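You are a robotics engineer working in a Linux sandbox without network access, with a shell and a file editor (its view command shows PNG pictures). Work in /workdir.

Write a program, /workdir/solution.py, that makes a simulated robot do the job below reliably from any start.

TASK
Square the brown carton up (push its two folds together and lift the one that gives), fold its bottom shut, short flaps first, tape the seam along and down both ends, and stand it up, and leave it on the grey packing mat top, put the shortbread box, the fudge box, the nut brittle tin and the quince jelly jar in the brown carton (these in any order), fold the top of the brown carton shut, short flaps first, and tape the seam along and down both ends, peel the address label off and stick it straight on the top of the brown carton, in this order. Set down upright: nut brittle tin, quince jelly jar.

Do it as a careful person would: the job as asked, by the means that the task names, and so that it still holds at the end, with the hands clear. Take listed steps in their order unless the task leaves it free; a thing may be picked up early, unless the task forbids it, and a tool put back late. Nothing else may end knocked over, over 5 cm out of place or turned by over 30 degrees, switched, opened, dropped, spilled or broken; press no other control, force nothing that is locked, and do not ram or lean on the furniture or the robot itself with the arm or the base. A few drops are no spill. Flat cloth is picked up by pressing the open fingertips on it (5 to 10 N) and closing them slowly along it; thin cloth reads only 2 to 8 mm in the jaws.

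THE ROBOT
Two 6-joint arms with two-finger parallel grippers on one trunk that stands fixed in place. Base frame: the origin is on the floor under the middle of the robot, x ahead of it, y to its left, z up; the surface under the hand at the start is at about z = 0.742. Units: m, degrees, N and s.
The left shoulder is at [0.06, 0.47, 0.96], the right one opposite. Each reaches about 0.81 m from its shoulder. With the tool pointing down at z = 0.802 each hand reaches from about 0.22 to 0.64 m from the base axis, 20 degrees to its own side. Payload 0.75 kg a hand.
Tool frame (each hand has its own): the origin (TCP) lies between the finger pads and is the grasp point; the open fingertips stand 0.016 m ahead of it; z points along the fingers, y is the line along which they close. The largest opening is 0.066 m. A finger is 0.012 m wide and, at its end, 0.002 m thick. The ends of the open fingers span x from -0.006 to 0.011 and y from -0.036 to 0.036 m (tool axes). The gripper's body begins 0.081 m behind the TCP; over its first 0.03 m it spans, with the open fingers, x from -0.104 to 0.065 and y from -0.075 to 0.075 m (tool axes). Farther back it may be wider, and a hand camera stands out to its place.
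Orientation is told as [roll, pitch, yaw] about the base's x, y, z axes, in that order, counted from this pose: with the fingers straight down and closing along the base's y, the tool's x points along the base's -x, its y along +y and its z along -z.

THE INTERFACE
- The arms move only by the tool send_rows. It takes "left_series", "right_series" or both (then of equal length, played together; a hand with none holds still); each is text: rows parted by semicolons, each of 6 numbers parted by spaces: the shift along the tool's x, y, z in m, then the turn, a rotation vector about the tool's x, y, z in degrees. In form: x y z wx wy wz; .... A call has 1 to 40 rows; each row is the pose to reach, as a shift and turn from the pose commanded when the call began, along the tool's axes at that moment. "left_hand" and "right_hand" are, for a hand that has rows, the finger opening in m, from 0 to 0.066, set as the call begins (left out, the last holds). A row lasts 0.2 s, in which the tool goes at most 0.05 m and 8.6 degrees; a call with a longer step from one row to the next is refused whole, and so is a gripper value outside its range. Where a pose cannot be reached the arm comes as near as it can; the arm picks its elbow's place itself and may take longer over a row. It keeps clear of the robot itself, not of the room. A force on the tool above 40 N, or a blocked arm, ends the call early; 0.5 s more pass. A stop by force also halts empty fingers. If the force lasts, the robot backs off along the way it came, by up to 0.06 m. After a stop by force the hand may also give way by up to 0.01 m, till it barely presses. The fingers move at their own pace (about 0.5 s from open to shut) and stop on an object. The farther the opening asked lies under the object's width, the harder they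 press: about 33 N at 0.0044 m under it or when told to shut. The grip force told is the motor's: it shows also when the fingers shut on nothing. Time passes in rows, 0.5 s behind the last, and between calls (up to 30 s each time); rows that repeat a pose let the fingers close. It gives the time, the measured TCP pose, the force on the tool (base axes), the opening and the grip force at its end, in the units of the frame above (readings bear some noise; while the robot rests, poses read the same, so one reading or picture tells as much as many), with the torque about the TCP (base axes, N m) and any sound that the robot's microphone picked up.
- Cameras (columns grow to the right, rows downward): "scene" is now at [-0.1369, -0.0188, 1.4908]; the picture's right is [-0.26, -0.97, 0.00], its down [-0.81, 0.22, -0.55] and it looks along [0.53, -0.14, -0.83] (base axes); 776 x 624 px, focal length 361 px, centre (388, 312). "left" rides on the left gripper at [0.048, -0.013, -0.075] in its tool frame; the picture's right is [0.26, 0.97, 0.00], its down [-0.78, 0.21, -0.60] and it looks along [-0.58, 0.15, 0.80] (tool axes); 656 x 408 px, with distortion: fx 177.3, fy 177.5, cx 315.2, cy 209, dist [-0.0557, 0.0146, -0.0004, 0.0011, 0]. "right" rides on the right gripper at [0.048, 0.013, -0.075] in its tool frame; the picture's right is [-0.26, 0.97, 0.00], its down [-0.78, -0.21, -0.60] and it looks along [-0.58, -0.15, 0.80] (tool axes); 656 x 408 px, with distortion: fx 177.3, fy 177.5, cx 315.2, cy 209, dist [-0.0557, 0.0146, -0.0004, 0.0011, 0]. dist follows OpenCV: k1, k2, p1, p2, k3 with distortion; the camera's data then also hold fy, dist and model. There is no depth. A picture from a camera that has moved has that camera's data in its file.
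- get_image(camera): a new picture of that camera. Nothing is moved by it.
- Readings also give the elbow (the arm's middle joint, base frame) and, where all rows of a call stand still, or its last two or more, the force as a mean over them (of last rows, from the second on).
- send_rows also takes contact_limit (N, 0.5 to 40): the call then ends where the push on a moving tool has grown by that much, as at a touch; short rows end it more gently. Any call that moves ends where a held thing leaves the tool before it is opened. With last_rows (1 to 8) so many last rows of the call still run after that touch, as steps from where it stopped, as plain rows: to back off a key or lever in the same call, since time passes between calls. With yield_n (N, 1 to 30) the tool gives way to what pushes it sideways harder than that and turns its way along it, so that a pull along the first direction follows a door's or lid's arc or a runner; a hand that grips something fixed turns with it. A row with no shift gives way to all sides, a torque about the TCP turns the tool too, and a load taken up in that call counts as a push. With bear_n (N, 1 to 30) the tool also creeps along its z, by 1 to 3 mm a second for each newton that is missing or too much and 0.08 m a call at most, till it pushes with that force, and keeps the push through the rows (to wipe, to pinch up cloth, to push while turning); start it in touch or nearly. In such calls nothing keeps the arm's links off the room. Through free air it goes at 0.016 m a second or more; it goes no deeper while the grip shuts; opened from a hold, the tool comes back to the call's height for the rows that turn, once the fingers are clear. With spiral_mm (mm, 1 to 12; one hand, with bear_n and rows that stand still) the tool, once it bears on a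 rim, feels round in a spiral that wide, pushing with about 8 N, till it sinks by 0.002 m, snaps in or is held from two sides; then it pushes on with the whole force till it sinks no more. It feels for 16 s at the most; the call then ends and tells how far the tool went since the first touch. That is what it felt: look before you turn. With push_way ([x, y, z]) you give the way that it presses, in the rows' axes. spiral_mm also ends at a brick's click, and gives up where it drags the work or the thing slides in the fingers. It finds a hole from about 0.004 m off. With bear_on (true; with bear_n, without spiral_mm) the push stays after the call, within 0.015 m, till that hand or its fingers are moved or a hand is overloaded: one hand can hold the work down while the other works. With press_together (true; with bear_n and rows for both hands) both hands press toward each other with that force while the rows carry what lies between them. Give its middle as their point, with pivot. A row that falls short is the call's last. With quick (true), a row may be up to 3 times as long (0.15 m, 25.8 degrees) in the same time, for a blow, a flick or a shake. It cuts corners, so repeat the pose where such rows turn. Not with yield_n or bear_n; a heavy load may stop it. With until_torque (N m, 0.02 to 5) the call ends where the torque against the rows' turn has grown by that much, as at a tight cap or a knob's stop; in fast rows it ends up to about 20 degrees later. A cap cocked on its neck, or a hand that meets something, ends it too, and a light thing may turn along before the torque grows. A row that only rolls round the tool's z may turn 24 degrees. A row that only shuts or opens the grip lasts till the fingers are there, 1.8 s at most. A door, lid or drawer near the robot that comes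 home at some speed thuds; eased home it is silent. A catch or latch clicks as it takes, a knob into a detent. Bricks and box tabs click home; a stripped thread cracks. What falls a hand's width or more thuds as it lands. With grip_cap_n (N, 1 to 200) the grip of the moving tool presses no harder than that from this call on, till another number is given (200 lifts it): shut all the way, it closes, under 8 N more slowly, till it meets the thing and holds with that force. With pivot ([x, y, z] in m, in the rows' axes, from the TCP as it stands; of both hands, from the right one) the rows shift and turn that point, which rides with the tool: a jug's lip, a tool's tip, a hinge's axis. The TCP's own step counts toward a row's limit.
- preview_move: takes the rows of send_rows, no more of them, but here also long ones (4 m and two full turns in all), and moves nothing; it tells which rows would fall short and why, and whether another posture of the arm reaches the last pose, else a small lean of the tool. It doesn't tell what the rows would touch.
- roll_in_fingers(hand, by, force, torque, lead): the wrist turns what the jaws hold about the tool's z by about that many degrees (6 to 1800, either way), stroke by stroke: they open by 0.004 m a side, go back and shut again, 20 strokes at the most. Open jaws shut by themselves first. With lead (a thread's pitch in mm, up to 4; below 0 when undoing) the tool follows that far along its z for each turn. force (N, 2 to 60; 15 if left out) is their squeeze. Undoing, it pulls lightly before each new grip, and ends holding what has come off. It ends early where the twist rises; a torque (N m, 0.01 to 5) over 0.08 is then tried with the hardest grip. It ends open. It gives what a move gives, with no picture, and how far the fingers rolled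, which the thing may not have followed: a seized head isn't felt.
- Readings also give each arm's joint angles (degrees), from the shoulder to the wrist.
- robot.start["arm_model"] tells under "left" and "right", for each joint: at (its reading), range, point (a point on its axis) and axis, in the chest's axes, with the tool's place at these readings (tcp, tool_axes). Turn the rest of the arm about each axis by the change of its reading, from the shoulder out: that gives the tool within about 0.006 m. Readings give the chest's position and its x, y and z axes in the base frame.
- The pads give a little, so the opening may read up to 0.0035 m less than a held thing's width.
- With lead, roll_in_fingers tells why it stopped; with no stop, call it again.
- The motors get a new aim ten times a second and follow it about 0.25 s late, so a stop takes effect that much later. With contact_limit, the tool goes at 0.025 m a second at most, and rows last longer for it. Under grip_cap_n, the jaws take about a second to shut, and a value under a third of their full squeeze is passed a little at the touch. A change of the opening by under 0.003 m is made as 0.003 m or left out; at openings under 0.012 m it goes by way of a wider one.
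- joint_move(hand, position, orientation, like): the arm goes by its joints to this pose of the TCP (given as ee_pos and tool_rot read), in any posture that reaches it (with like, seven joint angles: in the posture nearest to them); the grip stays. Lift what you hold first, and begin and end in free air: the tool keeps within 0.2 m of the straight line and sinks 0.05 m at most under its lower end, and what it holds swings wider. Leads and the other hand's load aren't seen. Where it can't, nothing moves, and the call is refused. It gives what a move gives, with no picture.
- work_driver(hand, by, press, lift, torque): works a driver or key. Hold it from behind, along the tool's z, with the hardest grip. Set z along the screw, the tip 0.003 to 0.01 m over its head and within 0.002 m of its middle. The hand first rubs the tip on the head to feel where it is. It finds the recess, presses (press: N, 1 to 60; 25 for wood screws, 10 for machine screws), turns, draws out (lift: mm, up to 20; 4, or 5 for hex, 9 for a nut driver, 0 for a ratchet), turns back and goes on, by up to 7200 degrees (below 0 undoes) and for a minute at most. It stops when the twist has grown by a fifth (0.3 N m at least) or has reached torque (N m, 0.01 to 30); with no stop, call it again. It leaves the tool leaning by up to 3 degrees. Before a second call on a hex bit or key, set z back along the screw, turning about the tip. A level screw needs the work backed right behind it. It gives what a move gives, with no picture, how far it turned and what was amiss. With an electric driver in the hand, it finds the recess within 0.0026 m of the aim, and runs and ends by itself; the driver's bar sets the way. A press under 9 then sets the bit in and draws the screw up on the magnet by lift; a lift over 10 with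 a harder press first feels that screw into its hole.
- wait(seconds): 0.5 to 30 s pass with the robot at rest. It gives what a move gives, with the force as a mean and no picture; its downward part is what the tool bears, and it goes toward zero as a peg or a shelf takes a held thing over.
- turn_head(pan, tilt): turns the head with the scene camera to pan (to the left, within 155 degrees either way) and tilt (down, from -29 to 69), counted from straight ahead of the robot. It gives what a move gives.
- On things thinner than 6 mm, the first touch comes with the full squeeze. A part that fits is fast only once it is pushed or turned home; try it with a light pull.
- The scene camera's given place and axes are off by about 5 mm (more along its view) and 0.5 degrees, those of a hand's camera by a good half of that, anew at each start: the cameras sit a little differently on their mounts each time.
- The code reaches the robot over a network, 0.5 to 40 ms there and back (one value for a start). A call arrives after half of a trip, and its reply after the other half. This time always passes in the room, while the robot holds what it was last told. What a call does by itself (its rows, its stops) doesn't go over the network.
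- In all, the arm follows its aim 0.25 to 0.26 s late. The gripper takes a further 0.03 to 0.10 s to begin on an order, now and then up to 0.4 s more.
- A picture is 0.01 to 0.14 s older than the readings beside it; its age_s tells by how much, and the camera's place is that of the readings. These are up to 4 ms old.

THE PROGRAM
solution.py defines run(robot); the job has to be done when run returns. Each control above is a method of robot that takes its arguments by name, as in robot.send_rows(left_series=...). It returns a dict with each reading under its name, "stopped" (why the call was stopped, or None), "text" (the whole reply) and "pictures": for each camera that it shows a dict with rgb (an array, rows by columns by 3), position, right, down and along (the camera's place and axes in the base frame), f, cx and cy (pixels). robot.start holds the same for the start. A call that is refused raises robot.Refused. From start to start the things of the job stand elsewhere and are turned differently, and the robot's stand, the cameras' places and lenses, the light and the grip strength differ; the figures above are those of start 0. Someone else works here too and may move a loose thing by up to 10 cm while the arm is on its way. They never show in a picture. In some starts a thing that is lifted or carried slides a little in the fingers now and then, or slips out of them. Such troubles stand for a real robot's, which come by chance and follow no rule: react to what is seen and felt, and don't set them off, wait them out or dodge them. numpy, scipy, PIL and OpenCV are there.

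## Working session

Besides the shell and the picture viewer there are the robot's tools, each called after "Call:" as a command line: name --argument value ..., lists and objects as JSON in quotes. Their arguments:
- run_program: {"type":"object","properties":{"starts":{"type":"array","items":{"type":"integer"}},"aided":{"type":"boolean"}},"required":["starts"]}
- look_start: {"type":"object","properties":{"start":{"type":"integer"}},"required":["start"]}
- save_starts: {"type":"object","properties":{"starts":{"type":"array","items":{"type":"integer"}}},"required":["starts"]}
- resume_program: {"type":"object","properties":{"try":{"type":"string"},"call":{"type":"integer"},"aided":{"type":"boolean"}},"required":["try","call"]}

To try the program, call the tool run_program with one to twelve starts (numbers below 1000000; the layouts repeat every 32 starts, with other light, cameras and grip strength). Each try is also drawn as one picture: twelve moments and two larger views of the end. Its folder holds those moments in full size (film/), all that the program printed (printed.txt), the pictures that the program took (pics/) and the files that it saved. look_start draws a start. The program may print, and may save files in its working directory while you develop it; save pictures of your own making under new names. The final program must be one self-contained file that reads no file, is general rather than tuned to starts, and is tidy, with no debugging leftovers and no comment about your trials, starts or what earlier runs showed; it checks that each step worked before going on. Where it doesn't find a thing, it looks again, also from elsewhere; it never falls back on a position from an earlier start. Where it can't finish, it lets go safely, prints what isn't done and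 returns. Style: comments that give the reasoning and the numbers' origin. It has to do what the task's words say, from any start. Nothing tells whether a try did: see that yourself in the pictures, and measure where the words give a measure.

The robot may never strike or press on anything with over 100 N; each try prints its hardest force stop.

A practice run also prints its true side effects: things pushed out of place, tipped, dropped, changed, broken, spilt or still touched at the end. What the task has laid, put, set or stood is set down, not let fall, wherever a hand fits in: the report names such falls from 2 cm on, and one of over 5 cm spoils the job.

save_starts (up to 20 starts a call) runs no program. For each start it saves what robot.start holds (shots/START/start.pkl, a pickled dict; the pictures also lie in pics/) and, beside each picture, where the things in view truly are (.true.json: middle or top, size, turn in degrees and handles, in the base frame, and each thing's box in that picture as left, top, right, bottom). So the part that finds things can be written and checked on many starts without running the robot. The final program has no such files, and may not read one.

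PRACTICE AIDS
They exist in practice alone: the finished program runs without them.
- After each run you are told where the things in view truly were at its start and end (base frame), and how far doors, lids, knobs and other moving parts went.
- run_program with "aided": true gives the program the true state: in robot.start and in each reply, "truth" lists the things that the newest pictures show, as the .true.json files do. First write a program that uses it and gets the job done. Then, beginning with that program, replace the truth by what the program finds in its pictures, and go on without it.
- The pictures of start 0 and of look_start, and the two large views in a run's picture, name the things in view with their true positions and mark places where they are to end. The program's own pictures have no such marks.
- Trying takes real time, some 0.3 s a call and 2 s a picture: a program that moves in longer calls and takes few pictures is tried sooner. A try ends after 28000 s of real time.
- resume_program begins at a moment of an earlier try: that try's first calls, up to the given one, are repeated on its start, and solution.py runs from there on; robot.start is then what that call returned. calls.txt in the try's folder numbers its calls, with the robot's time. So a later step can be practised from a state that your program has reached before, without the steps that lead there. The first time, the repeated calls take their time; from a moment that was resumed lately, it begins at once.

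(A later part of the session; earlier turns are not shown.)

```bash
cd /workdir && sed -n 471,979p dev/steps.py
```

```text
    b.move_both(route[9:-2], step=0.008); show(b, 'over')
    b.wait(3)
    b.move_both(route[-2:], step=0.02)
    finish(b)


def plan_crease(b, i):
    """The right hand's jaws come down astride a short wall; the inner finger takes the half-folded flap along."""
    carton = b.carton
    hinge, along, out = carton.flap(i)[0], *carton.wall(i)[1:]

    def crease_a_flap(lean, side):
        R = tool(along * side * sin(lean) - EZ * cos(lean), out, along * side)
        point = hinge - 0.008 * out + along * side * (0.015 + 0.001 * lean)
        return [put(point + height * EZ, R, fingertip()) for height in (0.1, 0.05, -0.03)]
    return {"right": b.choose("right", crease_a_flap, product((10, 20, 28), (1, -1)), [carton.folded(150, 1, 3)], enough=8)}


def crease(b, i):
    """Short flaps that stand above level jam the long ones. Squeezed flat against its wall, a flap springs back only to 104 degrees."""
    route = take_positions(b, plan_crease(b, i), b.carton.folded(104, i))
    b.move_both(route[1:2], {"right": 0.06})
    b.settle("right")
    b.move_both(route[2:], step=0.008); show(b, 'in')
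    for width in (0.036, 0.018, 0.0):
        b.grip("right", width)
    b.wait(2); show(b, 'creased')
    both_boards = 0.005 < b.opening("right") < 0.013 or FAKE
    b.grip("right", 0.02)
    b.grip("right", 0.05)
    b.move_both(route[:1], step=0.02)
    finish(b)
    if not both_boards:
        raise Stuck("the jaws missed the short flap")


def plan_long_fold(b, hand, also=()):
    carton = b.carton
    i = carton.side_of((0, 2), hand)
    first = carton.flaps[i]

    def fold_a_long_flap(turned, tilt, roll):
        def at(angle, out=0.0):
            R = aim(heading(-carton.wall(i)[2]) + turned, np.interp(angle, (-55, 0), (tilt + 17, tilt)), roll)
            return on_flap(carton, i, angle, R, out)
        away = backed(at(first, 0.012), 0.04)
        return ([raised(away, 0.06), away, at(first, 0.012)] + [at(angle) for angle in np.linspace(first, 90, 9)]
                + [at(60, 0.005), raised(backed(at(60), 0.05), 0.03)])
    return b.choose(hand, fold_a_long_flap, product((0, 20, -20, 40, -40), (55, 45), (180, 0)), [carton.folded(90, 0, 1, 2, 3), *also], enough=15)


def plan_hold(b, also=()):
    """The left hand presses both long flaps down near the robot's end, a finger either side of the seam.

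    Later it makes way for the tape gun and presses on the lid's left edge instead.
    """
    top, seam = b.carton.lid()

    def hold_both_flaps(turned, tilt, roll):
        astride, beside = aim(heading(seam) + 180 - turned, tilt, roll), aim(heading(seam) + 120, 55, roll)
        stops = ((astride, 0.06, 0, 0.09, 0), (astride, 0.06, 0, 0.05, 0), (astride, 0.06, 0, 0.02, 6), (astride, 0.06, 0, 0, 17),
                 (astride, 0.06, 0, 0.03, 0), (astride, 0.06, 0.09, 0.06, 0),
                 (beside, 0, 0.09, 0.05, 0), (beside, 0, 0.055, 0.02, 0), (beside, 0, 0.055, 0, 0), (beside, 0, 0.055, 0, 18))
        return [pushing(put(top + s * seam + left * np.cross(seam, EZ) + z * EZ, R, fingertip()), -force * EZ) for R, s, left, z, force in stops]
    return b.choose("left", hold_both_flaps, product((35, 45, 55), (50, 42, 35), (180, 0)), [b.carton.folded(90, 0, 1, 2, 3), *also], enough=8)


def hold_shut(b, plan):
    """Gives the rest of the hand's route."""
    b.begin("left", plan)
    b.move("left", plan.route[1], jaws=0.066)
    b.settle("left")
    b.move("left", *plan.route[2:4], step=0.008); show(b, 'holding')
    return plan.route[4:]


def plan_long_folds(b):
    left = plan_long_fold(b, "left")
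    return {"left": left, "right": plan_long_fold(b, "right", [other_hand(left.route[11][:2])])}


def fold_long_flaps(b):
    """Both at once and face to face, so that the empty carton stays put. They spring back to about 50 degrees.

    A flap that fell behind would only push the carton away, so the left arm, which is soft this way, is made to keep pace.
    """
    route = take_positions(b, plan_long_folds(b), b.carton.folded(50, 0, 2))
    b.move_both(route[1:3], {hand: 0.0 for hand in HANDS})
    b.settle(*HANDS)
    for poses in route[3:9]:
        b.move_both([poses], step=0.008)
        b.settle("left", within=0.008)
    show(b, 'half')
    b.move_both(route[9:-2], step=0.008); show(b, 'shut')
    b.wait(5)
    b.move_both(route[-2:], step=0.02)
    finish(b)


def plan_closing(b):
    """The goods leave no room to crease the top's short flaps, so the open right hand is wedged in
    between them, holding both down with its fingers' flanks until the left long flap has caught them.
    """
    carton, plans = b.carton, plan_long_folds(b)
    inward = -carton.wall(carton.side_of((0, 2), "right"))[2]

    def hold_both_short_flaps(tilt, roll):
        low = put(carton.centre - 0.03 * inward + (HINGE[1] - 0.024) * EZ, aim(heading(inward), tilt, roll), fingertip())
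        return [raised(low, 0.14), raised(low, 0.06), low]

    plans["hold"] = plan_hold(b, [other_hand(plans["right"].route[-3][:2])])
    if carton.flaps[[0, 2]].max() < 25:
        left_hand = other_hand(*[pose[:2] for pose in plans["left"].route[6:10]])
        plans["wedge"] = b.choose("right", hold_both_short_flaps, product((18, 14, 22), (0, 180)), [carton, left_hand])
    return plans


def close_top(b):
    """One long flap after the other. Ends with the left hand holding them shut, and gives the rest of its route."""
    plans = plan_closing(b)
    left, right, wedge = plans["left"].route, plans["right"].route, plans.get("wedge")
    take_positions(b, {"left": plans["left"], "right": wedge or plans["right"]}, b.carton.folded(45, 0, 2).folded(85, 1, 3))
    b.move("left", *left[1:3], jaws=0.0)
    if wedge:
        b.move("right", wedge.route[1], jaws=0.066)
        b.settle("right")
        b.move("right", wedge.route[2], step=0.006); show(b, 'wedge')
    b.move("left", *left[3:10], step=0.008); show(b, 'left')
    if b.lag("left") @ np.cross(b.carton.lid()[1], EZ) > 0.025:
        b.move("left", *left[9:1:-1], step=0.015)
        raise Stuck("a long flap jams")
    if wedge:
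        b.move("right", wedge.route[0], jaws=0.04)
    b.move("left", *left[10:12], step=0.008); show(b, 'left')
    b.begin("right", plans["right"])
    b.move("right", *right[1:3], jaws=0.0)
    b.move("right", *right[3:12], step=0.008); show(b, 'right')
    b.wait(3)
    b.move("left", *left[-2:], step=0.02)
    b.carton = b.carton.folded(90, 0, 1, 2, 3)
    rest = hold_shut(b, plans["hold"])
    b.move("right", *right[-2:], step=0.02)
    park(b, "right")
    return rest


# ---------------------------------------------------------------- taping

GUN_HOLD = (GUN_GRIP, aim(0, -17, 180))  # the tool in the gun's frame


def handle_grip(gun, roll):
    return placed(gun.frame(), (GUN_GRIP, aim(0, 0, roll)))


def grip_handle(b, roll):
    above = raised(handle_grip(whereabouts(b, "tape gun"), roll), 0.11)
    b.jump("right", *above, like=solve_joints("right", *above))
    b.move("right", raised(above, -0.03), jaws=0.066)
    gun = recheck(b, "right", b.things["tape gun"])
    b.move("right", raised(handle_grip(gun, roll), 0.04), jaws=0.045)
    b.settle("right")
    recheck(b, "right", gun, 0.5)
    b.move("right", handle_grip(gun, roll), step=0.015)
    b.settle("right")
    b.grip("right", 0.0); show(b, 'grip')
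    if not 0.017 < b.opening("right") < 0.028 and not FAKE:
        raise Stuck("the right hand missed the tape gun's handle")
    return gun


def let_go_of_gun(b, gun):
    b.holding = None
    b.grip("right", 0.045)
    b.shift("right", 0.1 * EZ)
    b.things["tape gun"] = gun


def shift_gun(b, to):
    """Slide and turn the gun on the table."""
    gun = grip_handle(b, 0)
    b.move("right", *[handle_grip(gun.at(*at), 0) for at in np.linspace((*gun.foot[:2], gun.yaw), (*to.foot[:2], gun.yaw + wrap(to.yaw - gun.yaw)), 5)], step=0.01)
    let_go_of_gun(b, to)


def ready_gun(b):
    """The roll has to lie on the camera's side of the hand; the wrist reaches that only with the gun near and turned to the left."""
    gun = whereabouts(b, "tape gun")
    handy = heading(handle_grip(gun, 0)[0] - SHOULDER["right"]) + 24
    if wrap(handy - gun.yaw) > 3 or gun.foot[0] > 0.55:
        shift_gun(b, gun.at(min(gun.foot[0], 0.54), gun.foot[1], max(handy, wrap(gun.yaw))))
        park(b, "right")


def gun_swing(gun):
    """The hand's way up from the table: the heavy roll stays behind and comes to hang under the fingers."""
    p, R = handle_grip(gun, 180)
    return [(p + 0.2 * sin(a) * EZ + 0.1 * (1 - cos(a)) * flat(gun.yaw), R) for a in range(0, 91, 15)]


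# With the fingers pointing up, the gun swings back until its roll rests on a finger, which is a hold that repeats.
GUN_POSTURES = np.array([(-25, 10, 70, 0, 90, 80), (-25, 10, 85, 0, 40, 0), (-25, 10, 90, 0, -15, 0), (-25, 10, 90, 0, -85, 0), (-10, 10, 90, 0, -35, 0)], float)


def take_gun(b):
    gun = b.holding = grip_handle(b, 180)
    del b.things["tape gun"]
    b.move("right", *gun_swing(gun), step=0.02)
    b.shift("right", 0.08 * EZ)
    for q in GUN_POSTURES[:-1]:
        b.by_joints("right", q)
    for squeeze in (24, 18, 13):  # a strong grip has to be eased to let it swing
        seen = see_hold(b, GUN_HOLD); log('swung', seen and ints([1000 * seen[0][0], math.degrees(math.asin(-seen[1][0, 2]))]), b.now.get('right_finger_force'))
        if seen and seen[1][0, 2] < -sin(14):
            break
        b.grip("right", 0.0, grip_cap_n=squeeze)
        b.wait(1)
        b.grip("right", 0.0, grip_cap_n=200)
    b.by_joints("right", GUN_POSTURES[-1])


def lay_gun(b):
    """Back to where it lay, unless it is as good as down already."""
    gun = b.holding
    if b.pose("right")[0][2] > gun.top[2]:
        for q in GUN_POSTURES[2::-1]:
            b.by_joints("right", q)
        route = gun_swing(gun)[-2::-1]
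        b.jump("right", *raised(route[0], 0.06), like=solve_joints("right", *route[-1]))
        b.move("right", *route, step=0.015); show(b, 'gun down')
    let_go_of_gun(b, gun)
    park(b, "right")


def tape_stations(last_rake, rock):
    """The roller's way up the far wall, along the seam toward the robot and down the near wall, by parts.

    Each station is (along the seam, above the lid, rake, push along the seam, push upward, rock). The tape
    takes from about 6 N on, and the rakes keep the roll, the blade and the hand off the carton. Before
    that force is reached the handle rocks in the jaws. So on the near wall the gun pushes nearly end on;
    on the far wall, where it cannot, the hand keeps rocking it further, by `rock` degrees in all.
    The long flaps end 6 mm short of the far edge: the roller comes down beyond that step, and hops once to be sure.
    """
    edge, r = LONG / 2 + BOARD, ROLLER_RADIUS
    wall = edge + r
    return {
        "approach": [(-wall - 0.04, 0.05, 105, 0, 0), (-wall - 0.012, -0.046, 112, 0, 0)],
        "far wall": [(-wall, -0.046, 112, 4, 1), (-wall, -0.046, 114, 7, 2, 0.45 * rock - 4), (-wall, -0.002, 114, 7, 2, rock - 4), (-wall, -0.004, 112, 4, 0)],
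        "corner": [(-wall - 0.004, 0.004, 112, 0, 0), (-edge - 0.006, r + 0.008, 105, 0, 0), (-0.1, r + 0.007, 62, 0, 0)],
        "landing": [(-0.1, r, 62, 0.5, -6), (-0.1, r, 62, 1, -10)],
        "hop": [(-0.099, r + 0.006, 62, 0, 0), (-0.087, r + 0.006, 62, 0, 0), (-0.087, r, 62, 1, -10)],
        "first half": [(s, r, 62, 1, -10) for s in (-0.058, -0.03)],
        "second half": [(s, r, np.interp(s, (-0.03, 0.1), (62, 40)), 1, -10) for s in (0, 0.03, 0.06, 0.085, edge - 0.006)],
        "near wall": [(edge, r + 0.004, 30, 0, 0), (wall + 0.008, r + 0.004, last_rake, 0, 0), (wall + 0.006, -0.004, last_rake, 0, 0), (wall, -0.004, last_rake, -4, 0)]
        + [(wall, z, last_rake + more, -9, -1) for z, more in ((-0.004, 0), (-0.014, 0), (-0.026, 3), (-0.038, 7))],
        "away": [(wall + 0.012, -0.036, last_rake + 12, 0, 0), (edge + 0.05, 0, 45, 0, 0), (edge + 0.06, 0.07, 45, 0, 0)]}


def gun_at(carton, hold, s, z, rake, along, up, rock=0.0):
    """The hand's pose for a station; `rake` is how far the handle is raised from the way of travel."""
    top, seam = carton.lid()
    force = along * seam + up * EZ
    x, y = -seam * cos(rake) - EZ * sin(rake), EZ * cos(rake) - seam * sin(rake)
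    p, R = put(top + s * seam + z * EZ, np.column_stack([x, y, np.cross(x, y)]), ROLLER)
    across = R @ unit(np.cross(ROLLER - GUN_GRIP, EZ))
    give = np.interp(force @ across, (-7, -4, 4, 7), (-0.014, -0.004, 0.004, 0.014))  # the first 4 degrees of rocking
    gun = placed((p + give * across + 0.0003 * force, R), put(GUN_GRIP, rz(-np.sign(give) * rock), GUN_GRIP))
    return pushing(placed(gun, hold), force, roller_in(hold))


def roller_in(hold):
    return relative(hold, (ROLLER, np.eye(3)))[0]


def see_hold(b, prior):
    """How the gun sits in the hand, if that can be seen: a gun matches by about 0.35, chance by 0.18 at most."""
    if not 0.017 < b.opening("right") < 0.03:
        raise Stuck("the tape gun is not in the hand as it should be")
    view = look(b, "right")
    view.pose, view.free[:] = relative(b.pose("right"), view.pose), 1
    hold, match = find_hold(view, prior)
    note('hold', b, view, hold, match)
    return hold if match > 0.22 else None


def unrocked(hold):
    """The hold as it will be with nothing pushing on the gun."""
    return hold[0], hold[1] @ rz(heading(hold[1][0]))


def plan_taping(b):
    """Holding the gun out, the shoulder stalls at a load of 1.59; the gun weighs 0.58 of the gripper."""
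    def tape_the_seam(last_rake):
        return [gun_at(b.carton, GUN_HOLD, *station) for part in tape_stations(last_rake, 20).values() for station in part]

    def load(pose):
        q = solve_joints("right", *pose)
        return shoulder_load("right", q) + 0.58 * (placed(pose, relative(GUN_HOLD, (np.zeros(3), DOWN)))[0] - SHOULDER["right"]) @ flat(q[0])

    plan = b.choose("right", tape_the_seam, product((12, 16, 20, 25)), [b.carton], enough=0, least=-10)
    return {"right": plan._replace(room=min(plan.room + 7 - plan.option[0] / 5, 150 * (1.52 - max(load(pose[:2]) for pose in plan.route[:8]))))}


def tape_seam(b, helping):
    """One strip over the shut end. The left hand holds it, and goes on along `helping` once half the strip is stuck."""
    carton, plan = b.carton, plan_taping(b)["right"]
    top, seam = carton.lid()
    across = np.cross(EZ, seam)
    hold, last, aside, ahead = GUN_HOLD, None, 0.0, 0.0

    def roll(*stations, in_the_air=False):
        """Gives the roller's place. The gun shifts in the fingers with every push, so the hand's camera keeps track of it."""
        nonlocal hold, last, aside
        last, aimed_at = stations[-1], carton.but(centre=carton.centre + aside * across + ahead * seam)
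        b.move("right", *[gun_at(aimed_at, hold, *station) for station in stations], step=0.005 if any(last[3:]) else 0.012, swing=4)
        if in_the_air:
            b.settle("right", within=0.002)  # the arm sags by a centimetre and more under the gun
        seen = see_hold(b, hold) or hold
        hold, roller = unrocked(seen), b.where("right", roller_in(seen)) - top; note('station', b, carton, hold, last[:5])
        aside = np.clip(aside - 0.5 * roller @ across, -0.01, 0.01)  # the soft arm drifts off the seam
        if np.linalg.norm(b.lag("right")) > 0.04 and not FAKE:
            raise Stuck("the tape gun has caught on the carton")
        return roller

    def roll_slowly(part, **options):
        for station in parts[part]:
            roll(station, **options)

    def tear_off():
        b.shift("right", 0.12 * across)

    take_gun(b)
    # The weaker the grip, the further it has to be rocked for the same force; more still after a strip that did not take.
    parts = tape_stations(*plan.option, np.interp(b.now["right_finger_force"], (25, 33, 41), (20, 11, 8)) + 3 * carton.strips)
    try:
        hold = unrocked(see_hold(b, hold) or hold)
        b.jump("right", *gun_at(carton, hold, *parts["approach"][0])[:2], like=plan.posture)
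        roll_slowly("approach", in_the_air=True)
        ahead = np.clip(roll(*parts["far wall"]) @ seam - parts["far wall"][-1][0] - 0.002, 0, 0.012)  # the push may move the carton
        roll(*parts["corner"], in_the_air=True)
        roll(*parts["landing"])
        roll(*parts["hop"])
        roll_slowly("first half")
        b.move("left", helping[0], step=0.01)
        b.move("left", helping[1])
        roll_slowly("second half")
        # The light carton would slide from the push on its near wall.
        b.move("left", *helping[2:4], jaws=0.0)
        b.move("left", *helping[4:], step=0.005); show(b, 'pressed')
        roll_slowly("near wall")
    except Stuck as trouble:
        log('TAPE', trouble)
        if last and b.opening("right") > 0.015:
            b.move("right", gun_at(carton, GUN_HOLD, 1.2 * last[0], 0.09, np.clip(last[2], 45, 105), 0, 0), step=0.02)
            tear_off()
        raise
    b.move("right", *[gun_at(carton, hold, s + ahead, *rest) for s, *rest in parts["away"]])
    tear_off(); show(b, 'torn')
    b.move("left", helping[3], helping[2])
    lay_gun(b)
    park(b, "left")


def tape_spots(carton):
    """Points (with their normals) that the strip has to cover: down the far and the near wall, then along the lid."""
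    top, seam = carton.lid()
    return ([(top + way * (LONG / 2 + BOARD) - depth * EZ, way) for way in (-seam, seam) for depth in (0.012, 0.029)]
            + [(top + s * seam, EZ) for s in np.linspace(-0.095, 0.095, 11)])


def peer_at(b, point, normal):
    """A hand's view of a spot on the seam, between or beyond its open fingers; None if neither gets there."""
    seam, sprung = b.carton.lid()[1], b.carton.folded(45, 0, 2)
    width = point + np.outer((-0.04, 0, 0.04), np.cross(seam, EZ))

    def look_at_the_tape(side, rise, far, turned, tilt, roll):
        camera = point + far * (flat(heading(normal if normal[2] < 0.5 else -seam) + side) * cos(rise) + EZ * sin(rise))
        return [put(camera, aim(heading(point - SHOULDER[hand]) + turned, tilt, roll), CAMERA_AT[hand])]

    def sees(option):
        p, R = look_at_the_tape(*option)[0]
        rays = (width - p) @ R - CAMERA_AT[hand]
        at_fingers = CAMERA_AT[hand] + rays * 0.065 / np.maximum(-rays[:, :1], 0.001)
        return unit(rays[1]) @ CAMERA_ALONG[hand] > cos(35) and ((np.abs(at_fingers[:, 1]) < 0.028) | (at_fingers[:, 2] > 0.05)).all()

    for hand in HANDS[::-1]:
        options = filter(sees, product((0, 25, -25, 50, -50), (45, 55), (0.19, 0.23), (0, 45, -45, 90, -90), (10, 30, 50), range(-165, 180, 15)))
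        try:
            plan = choose(hand, look_at_the_tape, options, [sprung, *b.around()], 8, 3, [sprung, *b.around()])
        except NoWay:
            continue
        b.begin(hand, plan)
        b.grip(hand, 0.066)
        view = look(b, hand)
        park(b, hand)
        return view
    return None


def bare_spots(b):
    """Where the strip is missing. The head does not see the far wall, so a hand looks at what is left in doubt."""
    view = look(b)
    b.carton = find_carton(view, b.mat, [b.carton])[0]
    bare = without_tape(view, b.carton, tape_spots(b.carton)); note('tape', b, view, 'scene', b.carton, bare)
    for _ in range(2):
        if bare and (view := peer_at(b, *bare[0])):
            bare = without_tape(view, b.carton, bare); note('tape', b, view, 'hand', b.carton, bare)
    return bare


# ---------------------------------------------------------------- turning the carton over

def plan_steering(b, target):
    """The squared carton slides to `target` caged at two opposite corners between the open fingers."""
    carton, plans = b.carton, {}
    way = [(pose.centre, pose.R) for pose in (carton, target)]
    first = max(range(4), key=lambda i: unit(carton.corner(i) - carton.centre) @ flat(105))
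    for hand, i in (("left", first), ("right", first + 2)):
        inward, diagonal = carton.yaw + 45 + 90 * i, unit(carton.centre - carton.corner(i))

        def steer_the_carton(tilt, turned):
            R = aim(inward + turned, tilt)
            beside, on = (relative(way[0], put(carton.corner(i) + depth * flat(inward) + 0.01 * EZ, R, fingertip())) for depth in (-0.015, 0.02))
            return ([raised(placed(way[0], beside), 0.14), placed(way[0], beside), placed(way[0], on)]
                    + [pushing(placed(frame, on), 4 * frame[1] @ carton.R.T @ diagonal) for frame in way]
                    + [placed(way[1], beside), raised(placed(way[1], beside), 0.14)])
        plans[hand] = b.choose(hand, steer_the_carton, product((50, 60, 40, 70), (0, 10, -10)), [carton, target])
    return plans


def steer(b, target):
    if b.carton.is_near(target, 0.008, 3):
        return
    route = take_positions(b, plan_steering(b, target), target)
    b.move_both(route[1:2], {hand: 0.05 for hand in HANDS})
    b.move_both(route[2:-2], step=0.007, swing=2); show(b, 'steered')
    b.move_both(route[-2:-1], step=0.01)
    b.move_both(route[-1:])
    finish(b)


def tumbled(carton):
    """The carton a quarter turn on, its shut end away from the robot."""
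    across = carton.wall(carton.side_of((0, 2), "left"))[2]
    return carton.but(R=turn(90 * across) @ carton.R).grounded()


def plan_tumble(b):
    """Both hands' fingertips clamp the long walls and roll the carton over."""
    carton, end, plans = b.carton, tumbled(b.carton), {}
    across = carton.wall(carton.side_of((0, 2), "left"))[2]
    near = np.cross(EZ, across)
    way = [(pose.centre, pose.R) for pose in (carton, *turning(carton, end, 0.012), end)]
    for hand, out in (("left", across), ("right", -across)):
        # Fingertips hold on a wall only while they lie about level, so they lean 12 degrees at most.
        def roll_the_carton(lean, phase, roll):
            side = EZ * cos(phase) + near * sin(phase)
            R = tool(-out * cos(lean) - side * sin(lean), np.cross(out, side), out) @ rz(roll)
            middle = carton.centre + 0.005 * EZ + 0.02 * near + out * (SHORT / 2 + BOARD)
            beside, on = (relative(way[0], put(middle + out * gap, R, fingertip())) for gap in (0.02, 0.001))
            return ([raised(placed(way[0], beside), 0.13), placed(way[0], beside), placed(way[0], on)]
                    + [pushing(placed(frame, on), -8 * frame[1] @ carton.R.T @ out) for frame in way]
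                    + [placed(way[-1], beside), raised(placed(way[-1], beside), 0.13)])
        plans[hand] = b.choose(hand, roll_the_carton, product((12, 4), (45, 65, 25, 90), (0, 180)))
    return plans


def tumble(b):
    route = take_positions(b, plan_tumble(b), tumbled(b.carton))
    b.move_both(route[1:2], {hand: 0.04 for hand in HANDS})
    b.settle(*HANDS)
    b.move_both(route[2:4], step=0.006); show(b, 'clamped')
    b.move_both(route[4:-3], step=0.012, swing=4); show(b, 'over')
    b.move_both(route[-3:-2], step=0.004); show(b, 'down')
    b.move_both(route[-2:-1], step=0.008)
    b.move_both(route[-1:])
    finish(b)


def plan_spreading(b, flaps):
    """Two facing flaps are bent outward at once, so that the light carton does not tip. From 98 degrees they return to 54."""
    carton, plans = b.carton, {}
    for hand in HANDS:
        i = carton.side_of(flaps, hand)
        first = carton.flaps[i]

        def spread_a_flap(tilt, turned, roll):
            R = aim(heading(carton.flap(i)[0] - SHOULDER[hand]) + turned, tilt, roll)

            def at(angle, gap=0.0):
                hinge, way, normal = carton.flap(i, angle)
                lever = np.interp(-angle, (0, 45, 90), (0.064, 0.05, 0.044))
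                torque = 0 if gap else (0.007, 0.005)[i % 2] * (first - angle)  # N m a degree, as felt
                return pushing(put(hinge + way * lever - normal * (0.005 + gap), R, fingertip()), normal * torque / lever)
            return ([raised(at(first, 0.02), 0.06), at(first, 0.02)] + [at(angle) for angle in np.linspace(first, -98, 7)]
                    + [at(angle, 0.005) for angle in (-70, -45)] + [raised(at(-45, 0.005), 0.1)])
        others = [other_hand(*[pose[:2] for pose in plans["left"].route[1:3]])] if plans else []
        plans[hand] = b.choose(hand, spread_a_flap, product((15, 25, 35), (0, 40, -40), (0, 180, 90, -90)), [carton.folded(-98, *flaps), *others])
    return plans


def spread(b, flaps):
    route = take_positions(b, plan_spreading(b, flaps), b.carton.folded(-54, *flaps))
    b.move_both(route[1:2], {hand: 0.0 for hand in HANDS})
    b.settle(*HANDS)
    b.move_both(route[2:-3], step=0.008); show(b, 'out')
    b.wait(1)
    b.move_both(route[-3:], step=0.015)
    finish(b)
```

```bash
cd /workdir && cat dev/pack.py dev/main.py
```

```text
# ---------------------------------------------------------------- packing

def transfer(thing, over, target, pick, drop, tilt, roll, lean):
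    """The hand's route, with the thing's foot as high as `over` on the way; up there the fingers may lean more."""
    start, end = thing.grasp(pick, tilt, roll), target.grasp(drop, tilt, roll)
    up = [(raised(pose, over - at.foot[2])[0], aim(azimuth, tilt + lean, roll)) for pose, at, azimuth in ((start, thing, pick), (end, target, drop))]
    return [up[0], raised(start, 0.05), start, raised(start, 0.05), *up, raised(end, 0.07), end, raised(end, 0.07), up[1]]


# The heights to clear (the goods, the carton's flaps), and the fingers' tilts to try.
INTO_CARTON, ON_TABLE = ([0.91], (8, 0, 16, 24)), ((0.825, 0.93), (8, 20, 32, 45))


def jaws_for(b, hand, thing):
    """The opening with which to come down on a thing, and the room that the fingers need beside it.

    Wide open, unless a neighbour stands too close for that; then it may be brushed.
    """
    if any(finger_room([thing.grasp(a, 8, 0)], 0.066, b.around(thing.name)) > 0.003 for a in thing.azimuths(hand)):
        return 0.066, 0.003
    return thing.size[1] + 0.009, -0.003


def plan_move(b, hand, thing, targets, heights, tilts):
    """A plan that takes a thing to one of these places; None if there is none."""
    obstacles, jaws = [b.carton, *b.around(thing.name), *contents(b)], jaws_for(b, hand, thing)

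    def fits(pose, opening, room):
        return (overreach(hand, *pose) < 0 and finger_room([pose], opening, obstacles) > room
                and rate_route(hand, [pose], obstacles, least=3)[1] is not None)

    def options():
        for tilt, roll in product(tilts, (0, 180)):
            picks = [a for a in thing.azimuths(hand) if fits(thing.grasp(a, tilt, roll), *jaws)]
            for target in targets if picks else ():
                drops = [a for a in target.azimuths(hand) if fits(target.grasp(a, tilt, roll), thing.size[1] + 0.006, 0.003)]
                yield from product([thing], heights, [target], picks[:2], drops[:2], [tilt], [roll], (0, 18))

    try:
        return choose(hand, transfer, options(), obstacles, 8, 1)
    except NoWay:
        return None


def move_thing(b, hand, plan):
    thing, over, target, pick, *posture = plan.option
    log('move', hand, thing.name, thing.foot, target.foot, pick, posture)
    b.begin(hand, plan)
    b.move(hand, raised(plan.route[1], 0.02), jaws=0.066)
    found = recheck(b, hand, thing)
    route = transfer(found, over, target, pick + found.yaw - thing.yaw, *posture)
    b.move(hand, raised(route[2], 0.035))
    b.settle(hand); show(b, 'above', thing)
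    recheck(b, hand, found, 0.5)
    b.grip(hand, jaws_for(b, hand, thing)[0])
    b.move(hand, route[2], step=0.015)
    b.grip(hand, 0.0); show(b, 'grip', thing)

    def lower(rest):
        """Down until the thing stands; how far above `rest` that is."""
        b.settle(hand); show(b, 'over', thing)
        b.move(hand, raised(rest, 0.02), step=0.015)
        for _ in range(2):  # the joints' friction may pass for a touch once
            b.move(hand, raised(rest, -0.004), step=0.004, contact_limit=10); show(b, 'down', thing)
            above = b.pose(hand)[0][2] - rest[0][2]
            if above < 0.005:
                break
        return above

    if not grips(b, hand, thing):
        raise Stuck("the %s hand missed the %s" % (hand, thing.name))
    b.holding = b.things.pop(thing.name)
    try:
        b.move(hand, *route[3:7], step=0.025)
        if lower(route[7]) > 0.012:
            raise Stuck("the %s does not go down into its place" % thing.name)
    except Stuck:
        if grips(b, hand, thing):
            b.move(hand, raised(b.goal(hand), max(0, route[4][0][2] - b.goal(hand)[0][2])), route[4], route[3], step=0.025)
            lower(route[2])
            raise
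        print("The %s slipped from the fingers." % thing.name)
        if np.linalg.norm((b.pose(hand)[0] - route[7][0])[:2]) > 0.02:
            raise
    b.holding = None
    b.grip(hand, thing.size[1] + 0.007)
    b.move(hand, *route[8:], step=0.02); show(b, 'free', thing)
    return target


def slot(carton, name, count):
    """The place in the carton for the first or second box or can.

    The cans stand on the bare floor between the short flaps; the boxes lie across on those flaps, which slope by 11 degrees.
    """
    yaw = wrap(carton.yaw, 180)
    x, y, floor, lean = (((0, -0.026, BOARD, 0), (0, 0.038, BOARD, 0)) if blank(name).round
                         else ((0.066, 0, 2 * BOARD, -11), (-0.066, 0, 2 * BOARD, 11)))[count]
    return Thing(name, *(carton.centre + rz(yaw) @ vec(x, y, 0))[:2], yaw + 90, MAT + floor, lean)


def contents(b):
    return [slot(b.carton, name, count) for name, count in b.packed.items()]


def free_slots(b, name):
    taken = [count for other, count in b.packed.items() if blank(other).round == blank(name).round]
    return {slot(b.carton, name, count): count for count in (0, 1) if count not in taken}


def free_spots(b, thing):
    """Places on the table for a thing, clear of all else and of the edges (0.19 before and 0.45 left of the mat's middle)."""
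    spots = [thing.at(x, y, heading(vec(x, y, 0) - SHOULDER["right"]) + turned)
             for x in b.mat[0] + np.arange(-0.145, 0.2, 0.02) for y in b.mat[1] + np.arange(0, 0.42, 0.02)
             for turned in ((0,) if thing.round else (15, 45, -15, -60))]
    solids = [b.carton, *b.around(thing.name)]
    return [spot for spot in spots if spot.rim()[:, 0].min() > b.mat[0] - 0.185 and spot.rim()[:, 1].max() < b.mat[1] + 0.44
            and all(solid(spot.rim() + z * EZ).min() > 0.018 for solid in solids for z in (0.01, 0.11, 0.15))]


def set_down(b, thing, spots):
    """Bring a thing to the first of these spots that a hand can get it to; False if there is none."""
    for spot, hand in ((spot, hand) for spot in spots for hand in HANDS):
        if plan := plan_move(b, hand, thing, [spot], *ON_TABLE):
            b.things[thing.name] = move_thing(b, hand, plan)
            park(b, hand)
            see_things(b, thing.name)
            return True
    return False


def move_aside(b, thing, harmless=bool):
    """Bring a thing to the left of the mat, the farther the better."""
    spots = [spot for spot in free_spots(b, thing) if spot.foot[1] > b.mat[1] + 0.24 and spot.foot[0] < b.mat[0] + 0.1]
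    return set_down(b, thing, filter(harmless, sorted(spots, key=lambda spot: -spot.foot[1])))


def pack_one(b):
    """One thing goes into the carton, or to a spot from which the right hand can take it there."""
    loose = [whereabouts(b, name) for name in GOODS if name not in b.packed]
    # The boxes go in first: the taller cans would leave the fingers no room beside them.
    due = [thing for thing in loose if not thing.round] or loose
    for thing, hand in product(due, ("right", "left")):
        slots = free_slots(b, thing.name)
        if plan := plan_move(b, hand, thing, slots, *INTO_CARTON):
            b.packed[thing.name] = slots[move_thing(b, hand, plan)]
            b.expected, b.mishaps = b.carton, 0
            return finish(b)
    for thing in due:
        spots = sorted(free_spots(b, thing), key=lambda spot: np.linalg.norm(spot.foot[:2] - (0.2, 0)))[:40]
        if set_down(b, thing, (spot for spot in spots if plan_move(b, "right", spot, free_slots(b, thing.name), *INTO_CARTON))):
            return None

    def out_of_the_way(thing):
        return min(box(thing.rim()).min() for box in due) > 0.035

    for thing in loose:
        if thing not in due and not out_of_the_way(thing) and move_aside(b, thing, out_of_the_way):
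            return None
    raise NoWay("no hand can bring the %s to the carton" % due[0].name)


# ---------------------------------------------------------------- the label

BITE = 0.012  # how far the fingertips reach over the label's end


def label_grip(yaw, slope, turned, side):
    """Tool axes for pinching a label's end that points along `yaw` and `slope` downward; the fingers cross it by `turned`."""
    return rz(yaw) @ ry(slope) @ edgewise(turned, 90, side)


def peeling(feeder, steepest, turned, least, side):
    """The left hand pinches the overhanging end and lifts it at 45 degrees; the fingers slope with it as far as the wrist can."""
    along = flat(feeder.yaw)
    bar = feeder.label() - (LABEL[0] / 2 - OVERHANG) * along

    def at(peeled, angle):
        free = OVERHANG - BITE + peeled
        point = bar + (peeled - free * cos(angle)) * along + free * sin(angle) * EZ
        return put(point, label_grip(feeder.yaw, np.clip(angle, least, steepest), turned, side), fingertip())
    start = at(0, 0)
    return ([raised(backed(start, 0.05), 0.06), backed(start, 0.04), start, at(0, 20)]
            + [at(peeled, min(45, 25 + 1000 * peeled)) for peeled in np.arange(0.01, 0.111, 0.02)] + [raised(at(0.11, 45), 0.04)])


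def label_spot(carton):
    """On the lid's left half, lengthwise."""
    top, seam = carton.lid()
    return top + 0.03 * np.cross(seam, EZ), seam


def plan_sticking(b, turned, side):
    """The label is lowered free end first, and the right hand dabs it on before the left lets go."""
    middle, seam = label_spot(b.carton)
    free = LABEL[0] - BITE

    def lay_the_label(slope):
        def at(angle):
            point = middle + (free * cos(angle) - LABEL[0] / 2) * seam + (free * sin(angle) + 0.003) * EZ
            return put(point, label_grip(heading(-seam), slope - 0.3 * angle, turned, side), fingertip())
        return [raised(at(28), 0.05)] + [at(angle) for angle in (28, 22, 15, 8, 0)] + [backed(at(0), 0.04), raised(backed(at(0), 0.06), 0.08)]

    return {"left": b.choose("left", lay_the_label, product((28, 22, 34)), [b.carton], enough=8), "right": plan_dabbing(b)}


def plan_dabbing(b):
    middle, seam = label_spot(b.carton)

    def dab_the_label(turned, tilt, roll):
        R = aim(heading(-seam) + 90 - turned, tilt, roll)
        return [put(middle + s * seam + z * EZ, R, fingertip()) for s in (-0.045, 0.045) for z in (0.1, 0)]
    return b.choose("right", dab_the_label, product((0, 15, -15), (25, 40), (0, 180)), [b.carton], enough=8)


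def plan_peeling(b):
    options = product([whereabouts(b, "label feeder")], (45, 30, 18), (0, -20, 20), (12, 17), (1, -1))
    return choose("left", peeling, options, [b.carton, *b.around()], enough=5)


def whiteness(b, points):
    """How white (-0.5 to 1) the head sees these points."""
    view = look(b)
    share = sample(likeness(view, tints(view, b.mat), WHITE), view.project(points)).mean(); note('white', b, view, share)
    return share


def on_feeder(b):
    return whiteness(b, whereabouts(b, "label feeder").patches(None)[0]) > 0.4


def peel_label(b, plan):
    feeder, *posture = plan.option
    b.begin("left", plan)
    b.grip("left", 0.066)
    feeder = recheck(b, "left", feeder)
    route = peeling(feeder, *posture)
    b.move("left", route[1], jaws=0.03)
    b.settle("left")
    b.move("left", route[2], step=0.01)
    b.settle("left"); show(b, 'astride', 'address label')
    b.grip("left", 0.0)
    b.move("left", *route[3:-2], step=0.005, swing=3)
    b.pinch = posture[1], posture[3]
    b.move("left", *route[-2:], step=0.005, swing=3); show(b, 'peeled', 'address label')


def dab(b, plan, *spots):
    middle, seam = label_spot(b.carton)
    for s in spots:
        pose = put(middle + s * seam, plan.route[0][1], fingertip())
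        b.move("right", raised(pose, 0.012), jaws=0.04)
        b.move("right", pose, pushing(pose, -8 * EZ), step=0.005)
        b.move("right", raised(pose, 0.012))


def lay_label(b, plans):
    route = plans["left"].route
    take_positions(b, plans, b.carton)
    if on_feeder(b):
        b.pinch = None
        raise Stuck("the label is still on the feeder")
    b.settle("left"); show(b, 'over', 'address label')
    b.move("left", *route[1:4], step=0.005)
    b.pinch, b.label_laid = None, True
    b.move("left", *route[4:6], step=0.005); show(b, 'laid', 'address label')
    dab(b, plans["right"], -0.04, -0.02)
    b.grip("left", 0.008)
    b.move("left", route[6], step=0.006)
    b.move("left", route[7])


# ---------------------------------------------------------------- the job
# Each stage starts from what was last seen, so it can simply be run again after a mishap.
# The places and turns that are tried first are those where both wrists have the most room.

def survey(b):
    if b.mat is None:
        calibrate(b)
    b.carton = lying(*b.mat[:2], -90, 2)
    b.expected = see_carton(b, *[b.carton.moved(*b.mat[:2], yaw) for yaw in (-115, -65)])
    see_things(b, *SIZES)
    for name in SIZES:
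        whereabouts(b, name)
    b.gun_home = b.things["tape gun"]


def clear_the_mat(b):
    """Goods before or behind the mat would be out of reach behind the standing carton, and those close beside it in its way."""
    spread_out = on_end(0.45, -0.14, -20, legs=0).folded(-54, 0, 1, 2, 3)

    def harmless(thing):
        return thing.foot[1] > b.mat[1] + 0.2 and gap_to(thing, [spread_out]) > 0.012

    for name in GOODS:
        if not harmless(whereabouts(b, name)):
            move_aside(b, b.things[name], harmless)


def on_its_flaps(b):
    return places(b, on_end(0, 0, -90, 90), 0.46, -0.13, (-95, -105, -115))


def open_up(b):
    def plan_standing_up(trial):
        return plan_carry(supposing(trial, opened(trial.carton)), on_end(0.45, min(-0.16, trial.carton.centre[1]), -110, 90), [2], ["right"])

    # Within 20 degrees of square will do: folding the flaps does the rest.
    for _ in range(5):
        if b.carton.skew > 70:
            return
        place = b.carton
        if place.skew < 15:
            place = best_place(b, [place] + places(b, place, 0.48, -0.13, (-112, -120, -104)), plan_opening, plan_standing_up)
        if place.is_near(b.carton, 0.015, 5):
            open_flat(b)
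        else:
            drag_flat(b, place)
    if b.carton.skew < 70:
        raise Stuck("the carton does not stay square")


def stand_on_flaps(b):
    if not b.carton.upright:
        place = best_place(b, [place.but(skew=b.carton.skew) for place in on_its_flaps(b)], plan_short_folds, lambda trial: plan_carry(b, trial.carton, [2]))
        carry(b, place, plan_carry(b, place, [2]))
    if not b.carton.upright:
        raise Stuck("the carton does not stand")


def short_flaps(b):
    if b.carton.flaps[[1, 3]].min() < 50:
        slide(b, best_place(b, [b.carton] + places(b, b.carton, 0.46, -0.1, (-90, -100, -80)), plan_short_folds))
        fold_short_flaps(b)
    if b.carton.flaps[[1, 3]].min() < 50:
        raise Stuck("a short flap still stands open")


def steer_for(b, options, *planners):
    steer(b, best_place(b, options, *planners, lambda trial: {} if trial.carton is b.carton else plan_steering(b, trial.carton)))


def plan_taping_when_shut(b):
    return {"left": plan_hold(b), **plan_taping(supposing(b, b.carton.folded(90, 0, 1, 2, 3)))}


def hold_for_taping(b):
    steer_for(b, [b.carton] + places(b, b.carton, 0.45, -0.14, (-36, -44, -30)), plan_taping_when_shut)
    return hold_shut(b, plan_hold(b))


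def tape_down(b, helping):
    """Tape the held end and check the strip. A second strip need only turn each corner, and after a third the job goes on."""
    b.carton = b.carton.folded(90, 0, 1, 2, 3)
    if see_carton(b).flaps[[0, 2]].min() < 75:
        raise Stuck("a long flap is not held down")
    shut = b.carton = b.expected = b.carton.folded(90, 0, 1, 2, 3)
    tape_seam(b, helping)
    b.carton = shut.but(strips=shut.strips + 1)
    bare = bare_spots(b)
    if sum(normal[2] for _, normal in bare) > 7:
        b.carton, b.expected = shut.but(strips=0), shut.folded(45, 0, 2).but(strips=0)
        raise Stuck("the tape does not hold the flaps")
    b.expected = b.carton
    if b.carton.strips < 3 and any(b.carton.strips < 2 or point[2] > shut.lid()[0][2] - 0.02 for point, _ in bare):
        raise Stuck("the strip of tape has a gap")
    if bare:
        print("The tape may be short in places.")


def shut_bottom(b):
    ready_gun(b)
    if b.carton.flaps[[0, 2]].min() < 42:
        planners = [plan_long_folds, plan_taping_when_shut, lambda trial: plan_crease(trial, 1), lambda trial: plan_crease(trial, 3)]
        place = best_place(b, [b.carton] + places(b, b.carton, 0.45, -0.11, (-32, -38, -24)), *planners)
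        slide(b, place, (0, 2))
        for i in (1, 3):
            if b.carton.flaps[i] < 92 and b.carton.flaps[[0, 2]].max() < 25:
                crease(b, i)
        slide(b, best_place(b, [b.carton, b.carton.moved(*place.centre[:2], place.yaw)], *planners[:2]), (0, 2))
        fold_long_flaps(b)
    if b.carton.flaps[[0, 2]].min() < 40:
        raise Stuck("a long flap still stands open")
    tape_down(b, hold_for_taping(b))


def shut_top(b):
    ready_gun(b)
    if b.carton.flaps[[0, 2]].min() > 75:
        return tape_down(b, hold_for_taping(b))
    slide(b, best_place(b, [b.carton] + places(b, b.carton, 0.45, -0.14, (-36, -30, -40)), plan_closing, plan_taping_when_shut), (0, 2))
    return tape_down(b, close_top(b))


def turn_over(b):
    if b.carton.upright and b.carton.flaps[0] > 45:
        steer_for(b, [b.carton] + places(b, b.carton, 0.45, -0.11, (-12, -5, -20)), plan_tumble)
        tumble(b)
    if not b.carton.upright:
        if b.carton.flaps[0] > 45:
            b.carton = b.expected = b.carton.from_other_end()
        flaps = [i for i in range(4) if b.carton.wall(i)[2][2] > -0.5]
        standing = b.carton.but(R=turn(90 * np.cross(b.carton.R[:, 2], EZ)) @ b.carton.R).grounded()
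        place = best_place(b, places(b, standing, 0.45, -0.13, (-20, -30, -10)), lambda trial: plan_carry(b, trial.carton, flaps),
                           lambda trial: plan_spreading(trial, (1, 3)))
        carry(b, place, plan_carry(b, place, flaps))
    if not b.carton.upright or b.carton.flaps[0] > 45:
        raise Stuck("the carton does not stand on its bottom")


def spread_flaps(b):
    for flaps in ((1, 3), (0, 2)):
        if b.carton.flaps[list(flaps)].max() > -30:
            slide(b, best_place(b, [b.carton] + places(b, b.carton, 0.45, -0.13, (-20, -30, -10)), lambda trial: plan_spreading(trial, flaps)))
            spread(b, flaps)


def pack(b):
    if not b.packed:
        slide(b, b.carton.moved(b.mat[0] - 0.01, np.clip(-0.25, b.mat[1] - 0.095, b.mat[1] + 0.095), -15))
    see_things(b, *[name for name in GOODS if name not in b.packed])
    for _ in range(4 * len(GOODS)):
        if len(b.packed) == len(GOODS):
            snap(b, 'packed', 'scene')
            return
        pack_one(b)
    raise Stuck("the goods do not get into the carton")


def on_mat(b, carton, margin=0.0):
    corners = np.array([carton.corner(i) for i in range(4)]) - (*b.mat[:2], 0)
    return (np.abs(corners @ rz(b.mat[2]))[:, :2] < MAT_HALF - BOARD - margin).all()


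def label(b):
    def plan_labelling(trial):
        plans = plan_sticking(trial, *(b.pinch or peel.option[2::2]))
        return {**plans, "left": plans["left"]._replace(room=plans["left"].room - 3)}  # the label needs room too

    if not b.pinch and (not b.label_laid or on_feeder(b)):
        peel = plan_peeling(b)
        options = [b.carton] + places(b, b.carton, b.mat[0], -0.13, (-25, -15, -35))
        steer_for(b, sorted(options, key=lambda place: not on_mat(b, place)), plan_labelling, lambda trial: {"left": plan_peeling(trial)})
        peel_label(b, plan_peeling(b))
    plans = {"right": plan_dabbing(b)}
    if b.pinch:
        plans = plan_sticking(b, *b.pinch)
        lay_label(b, plans)
    else:
        take_positions(b, plans, b.carton)
    dab(b, plans["right"], 0, 0.022, 0.045)
    b.shift("right", 0.1 * EZ)
    park(b, "right")
    finish(b); show(b, 'stuck', 'address label')
    middle, seam = label_spot(b.carton)
    if whiteness(b, middle + np.array([s * seam + y * np.cross(seam, EZ) for s in np.linspace(-0.045, 0.045, 7) for y in (-0.03, 0.03)])) < 0.3:
        raise Stuck("the label is not on the lid")


def tidy_up(b):
    if not on_mat(b, b.carton):
        options = places(b, b.carton, *b.mat[:2] + (0, 0.06), b.carton.yaw + vec(0, 10, -10))
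        steer_for(b, [place for place in options if on_mat(b, place, 0.008)])
    see_things(b, "tape gun")
    gun = whereabouts(b, "tape gun")
    if np.linalg.norm(gun.foot - b.gun_home.foot) > 0.015 or abs(wrap(gun.yaw - b.gun_home.yaw)) > 10:
        shift_gun(b, b.gun_home)
    park(b, *HANDS)
    if not on_mat(b, b.carton):
        raise Stuck("the carton is not all on the mat")


STAGES = (("find everything", survey), ("make room", clear_the_mat), ("square the carton up", open_up),
          ("stand it bottom up", stand_on_flaps),
          ("fold the bottom's short flaps", short_flaps), ("shut and tape the bottom", shut_bottom),
          ("stand it on its bottom", turn_over), ("open its top", spread_flaps), ("pack the goods", pack),
          ("fold the top's short flaps", short_flaps), ("shut and tape the top", shut_top),
          ("stick the label on", label), ("tidy up", tidy_up))


GOES = 6


def recover(b):
    withdraw(b)
    if b.carton:
        expected = b.expected or b.carton
        b.expected = see_carton(b, expected, b.carton.but(flaps=(b.carton.flaps + expected.flaps) / 2))
        see_things(b, *[name for name in SIZES if name not in b.packed])


def work_at(b, what, stage):
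    """Several goes at a stage, each after a fresh look at everything; whether one of them worked."""
    b.mishaps = 0
    while b.mishaps < GOES:
        try:
            if b.mishaps:
                recover(b)
            stage(b)
            return True
        except (Stuck, b.robot.Refused) as trouble:
            print("Could not %s: %s." % (what, trouble)); log('STUCK', b.robot.n, what, str(trouble)[:150]); snap(b, 'stuck', 'scene')
            b.mishaps += 1
    return False


def run(robot):
    b = Body(robot)
    for done, (what, stage) in enumerate(STAGES):
        if not work_at(b, what, stage):
            print("Not done: %s." % ", ".join(what for what, _ in STAGES[done:]))
            try:
                withdraw(b)
            except (Stuck, robot.Refused) as trouble:
                print("The arms stay where they are: %s." % trouble)
            return
    print("The carton is packed, taped and labelled.")
```

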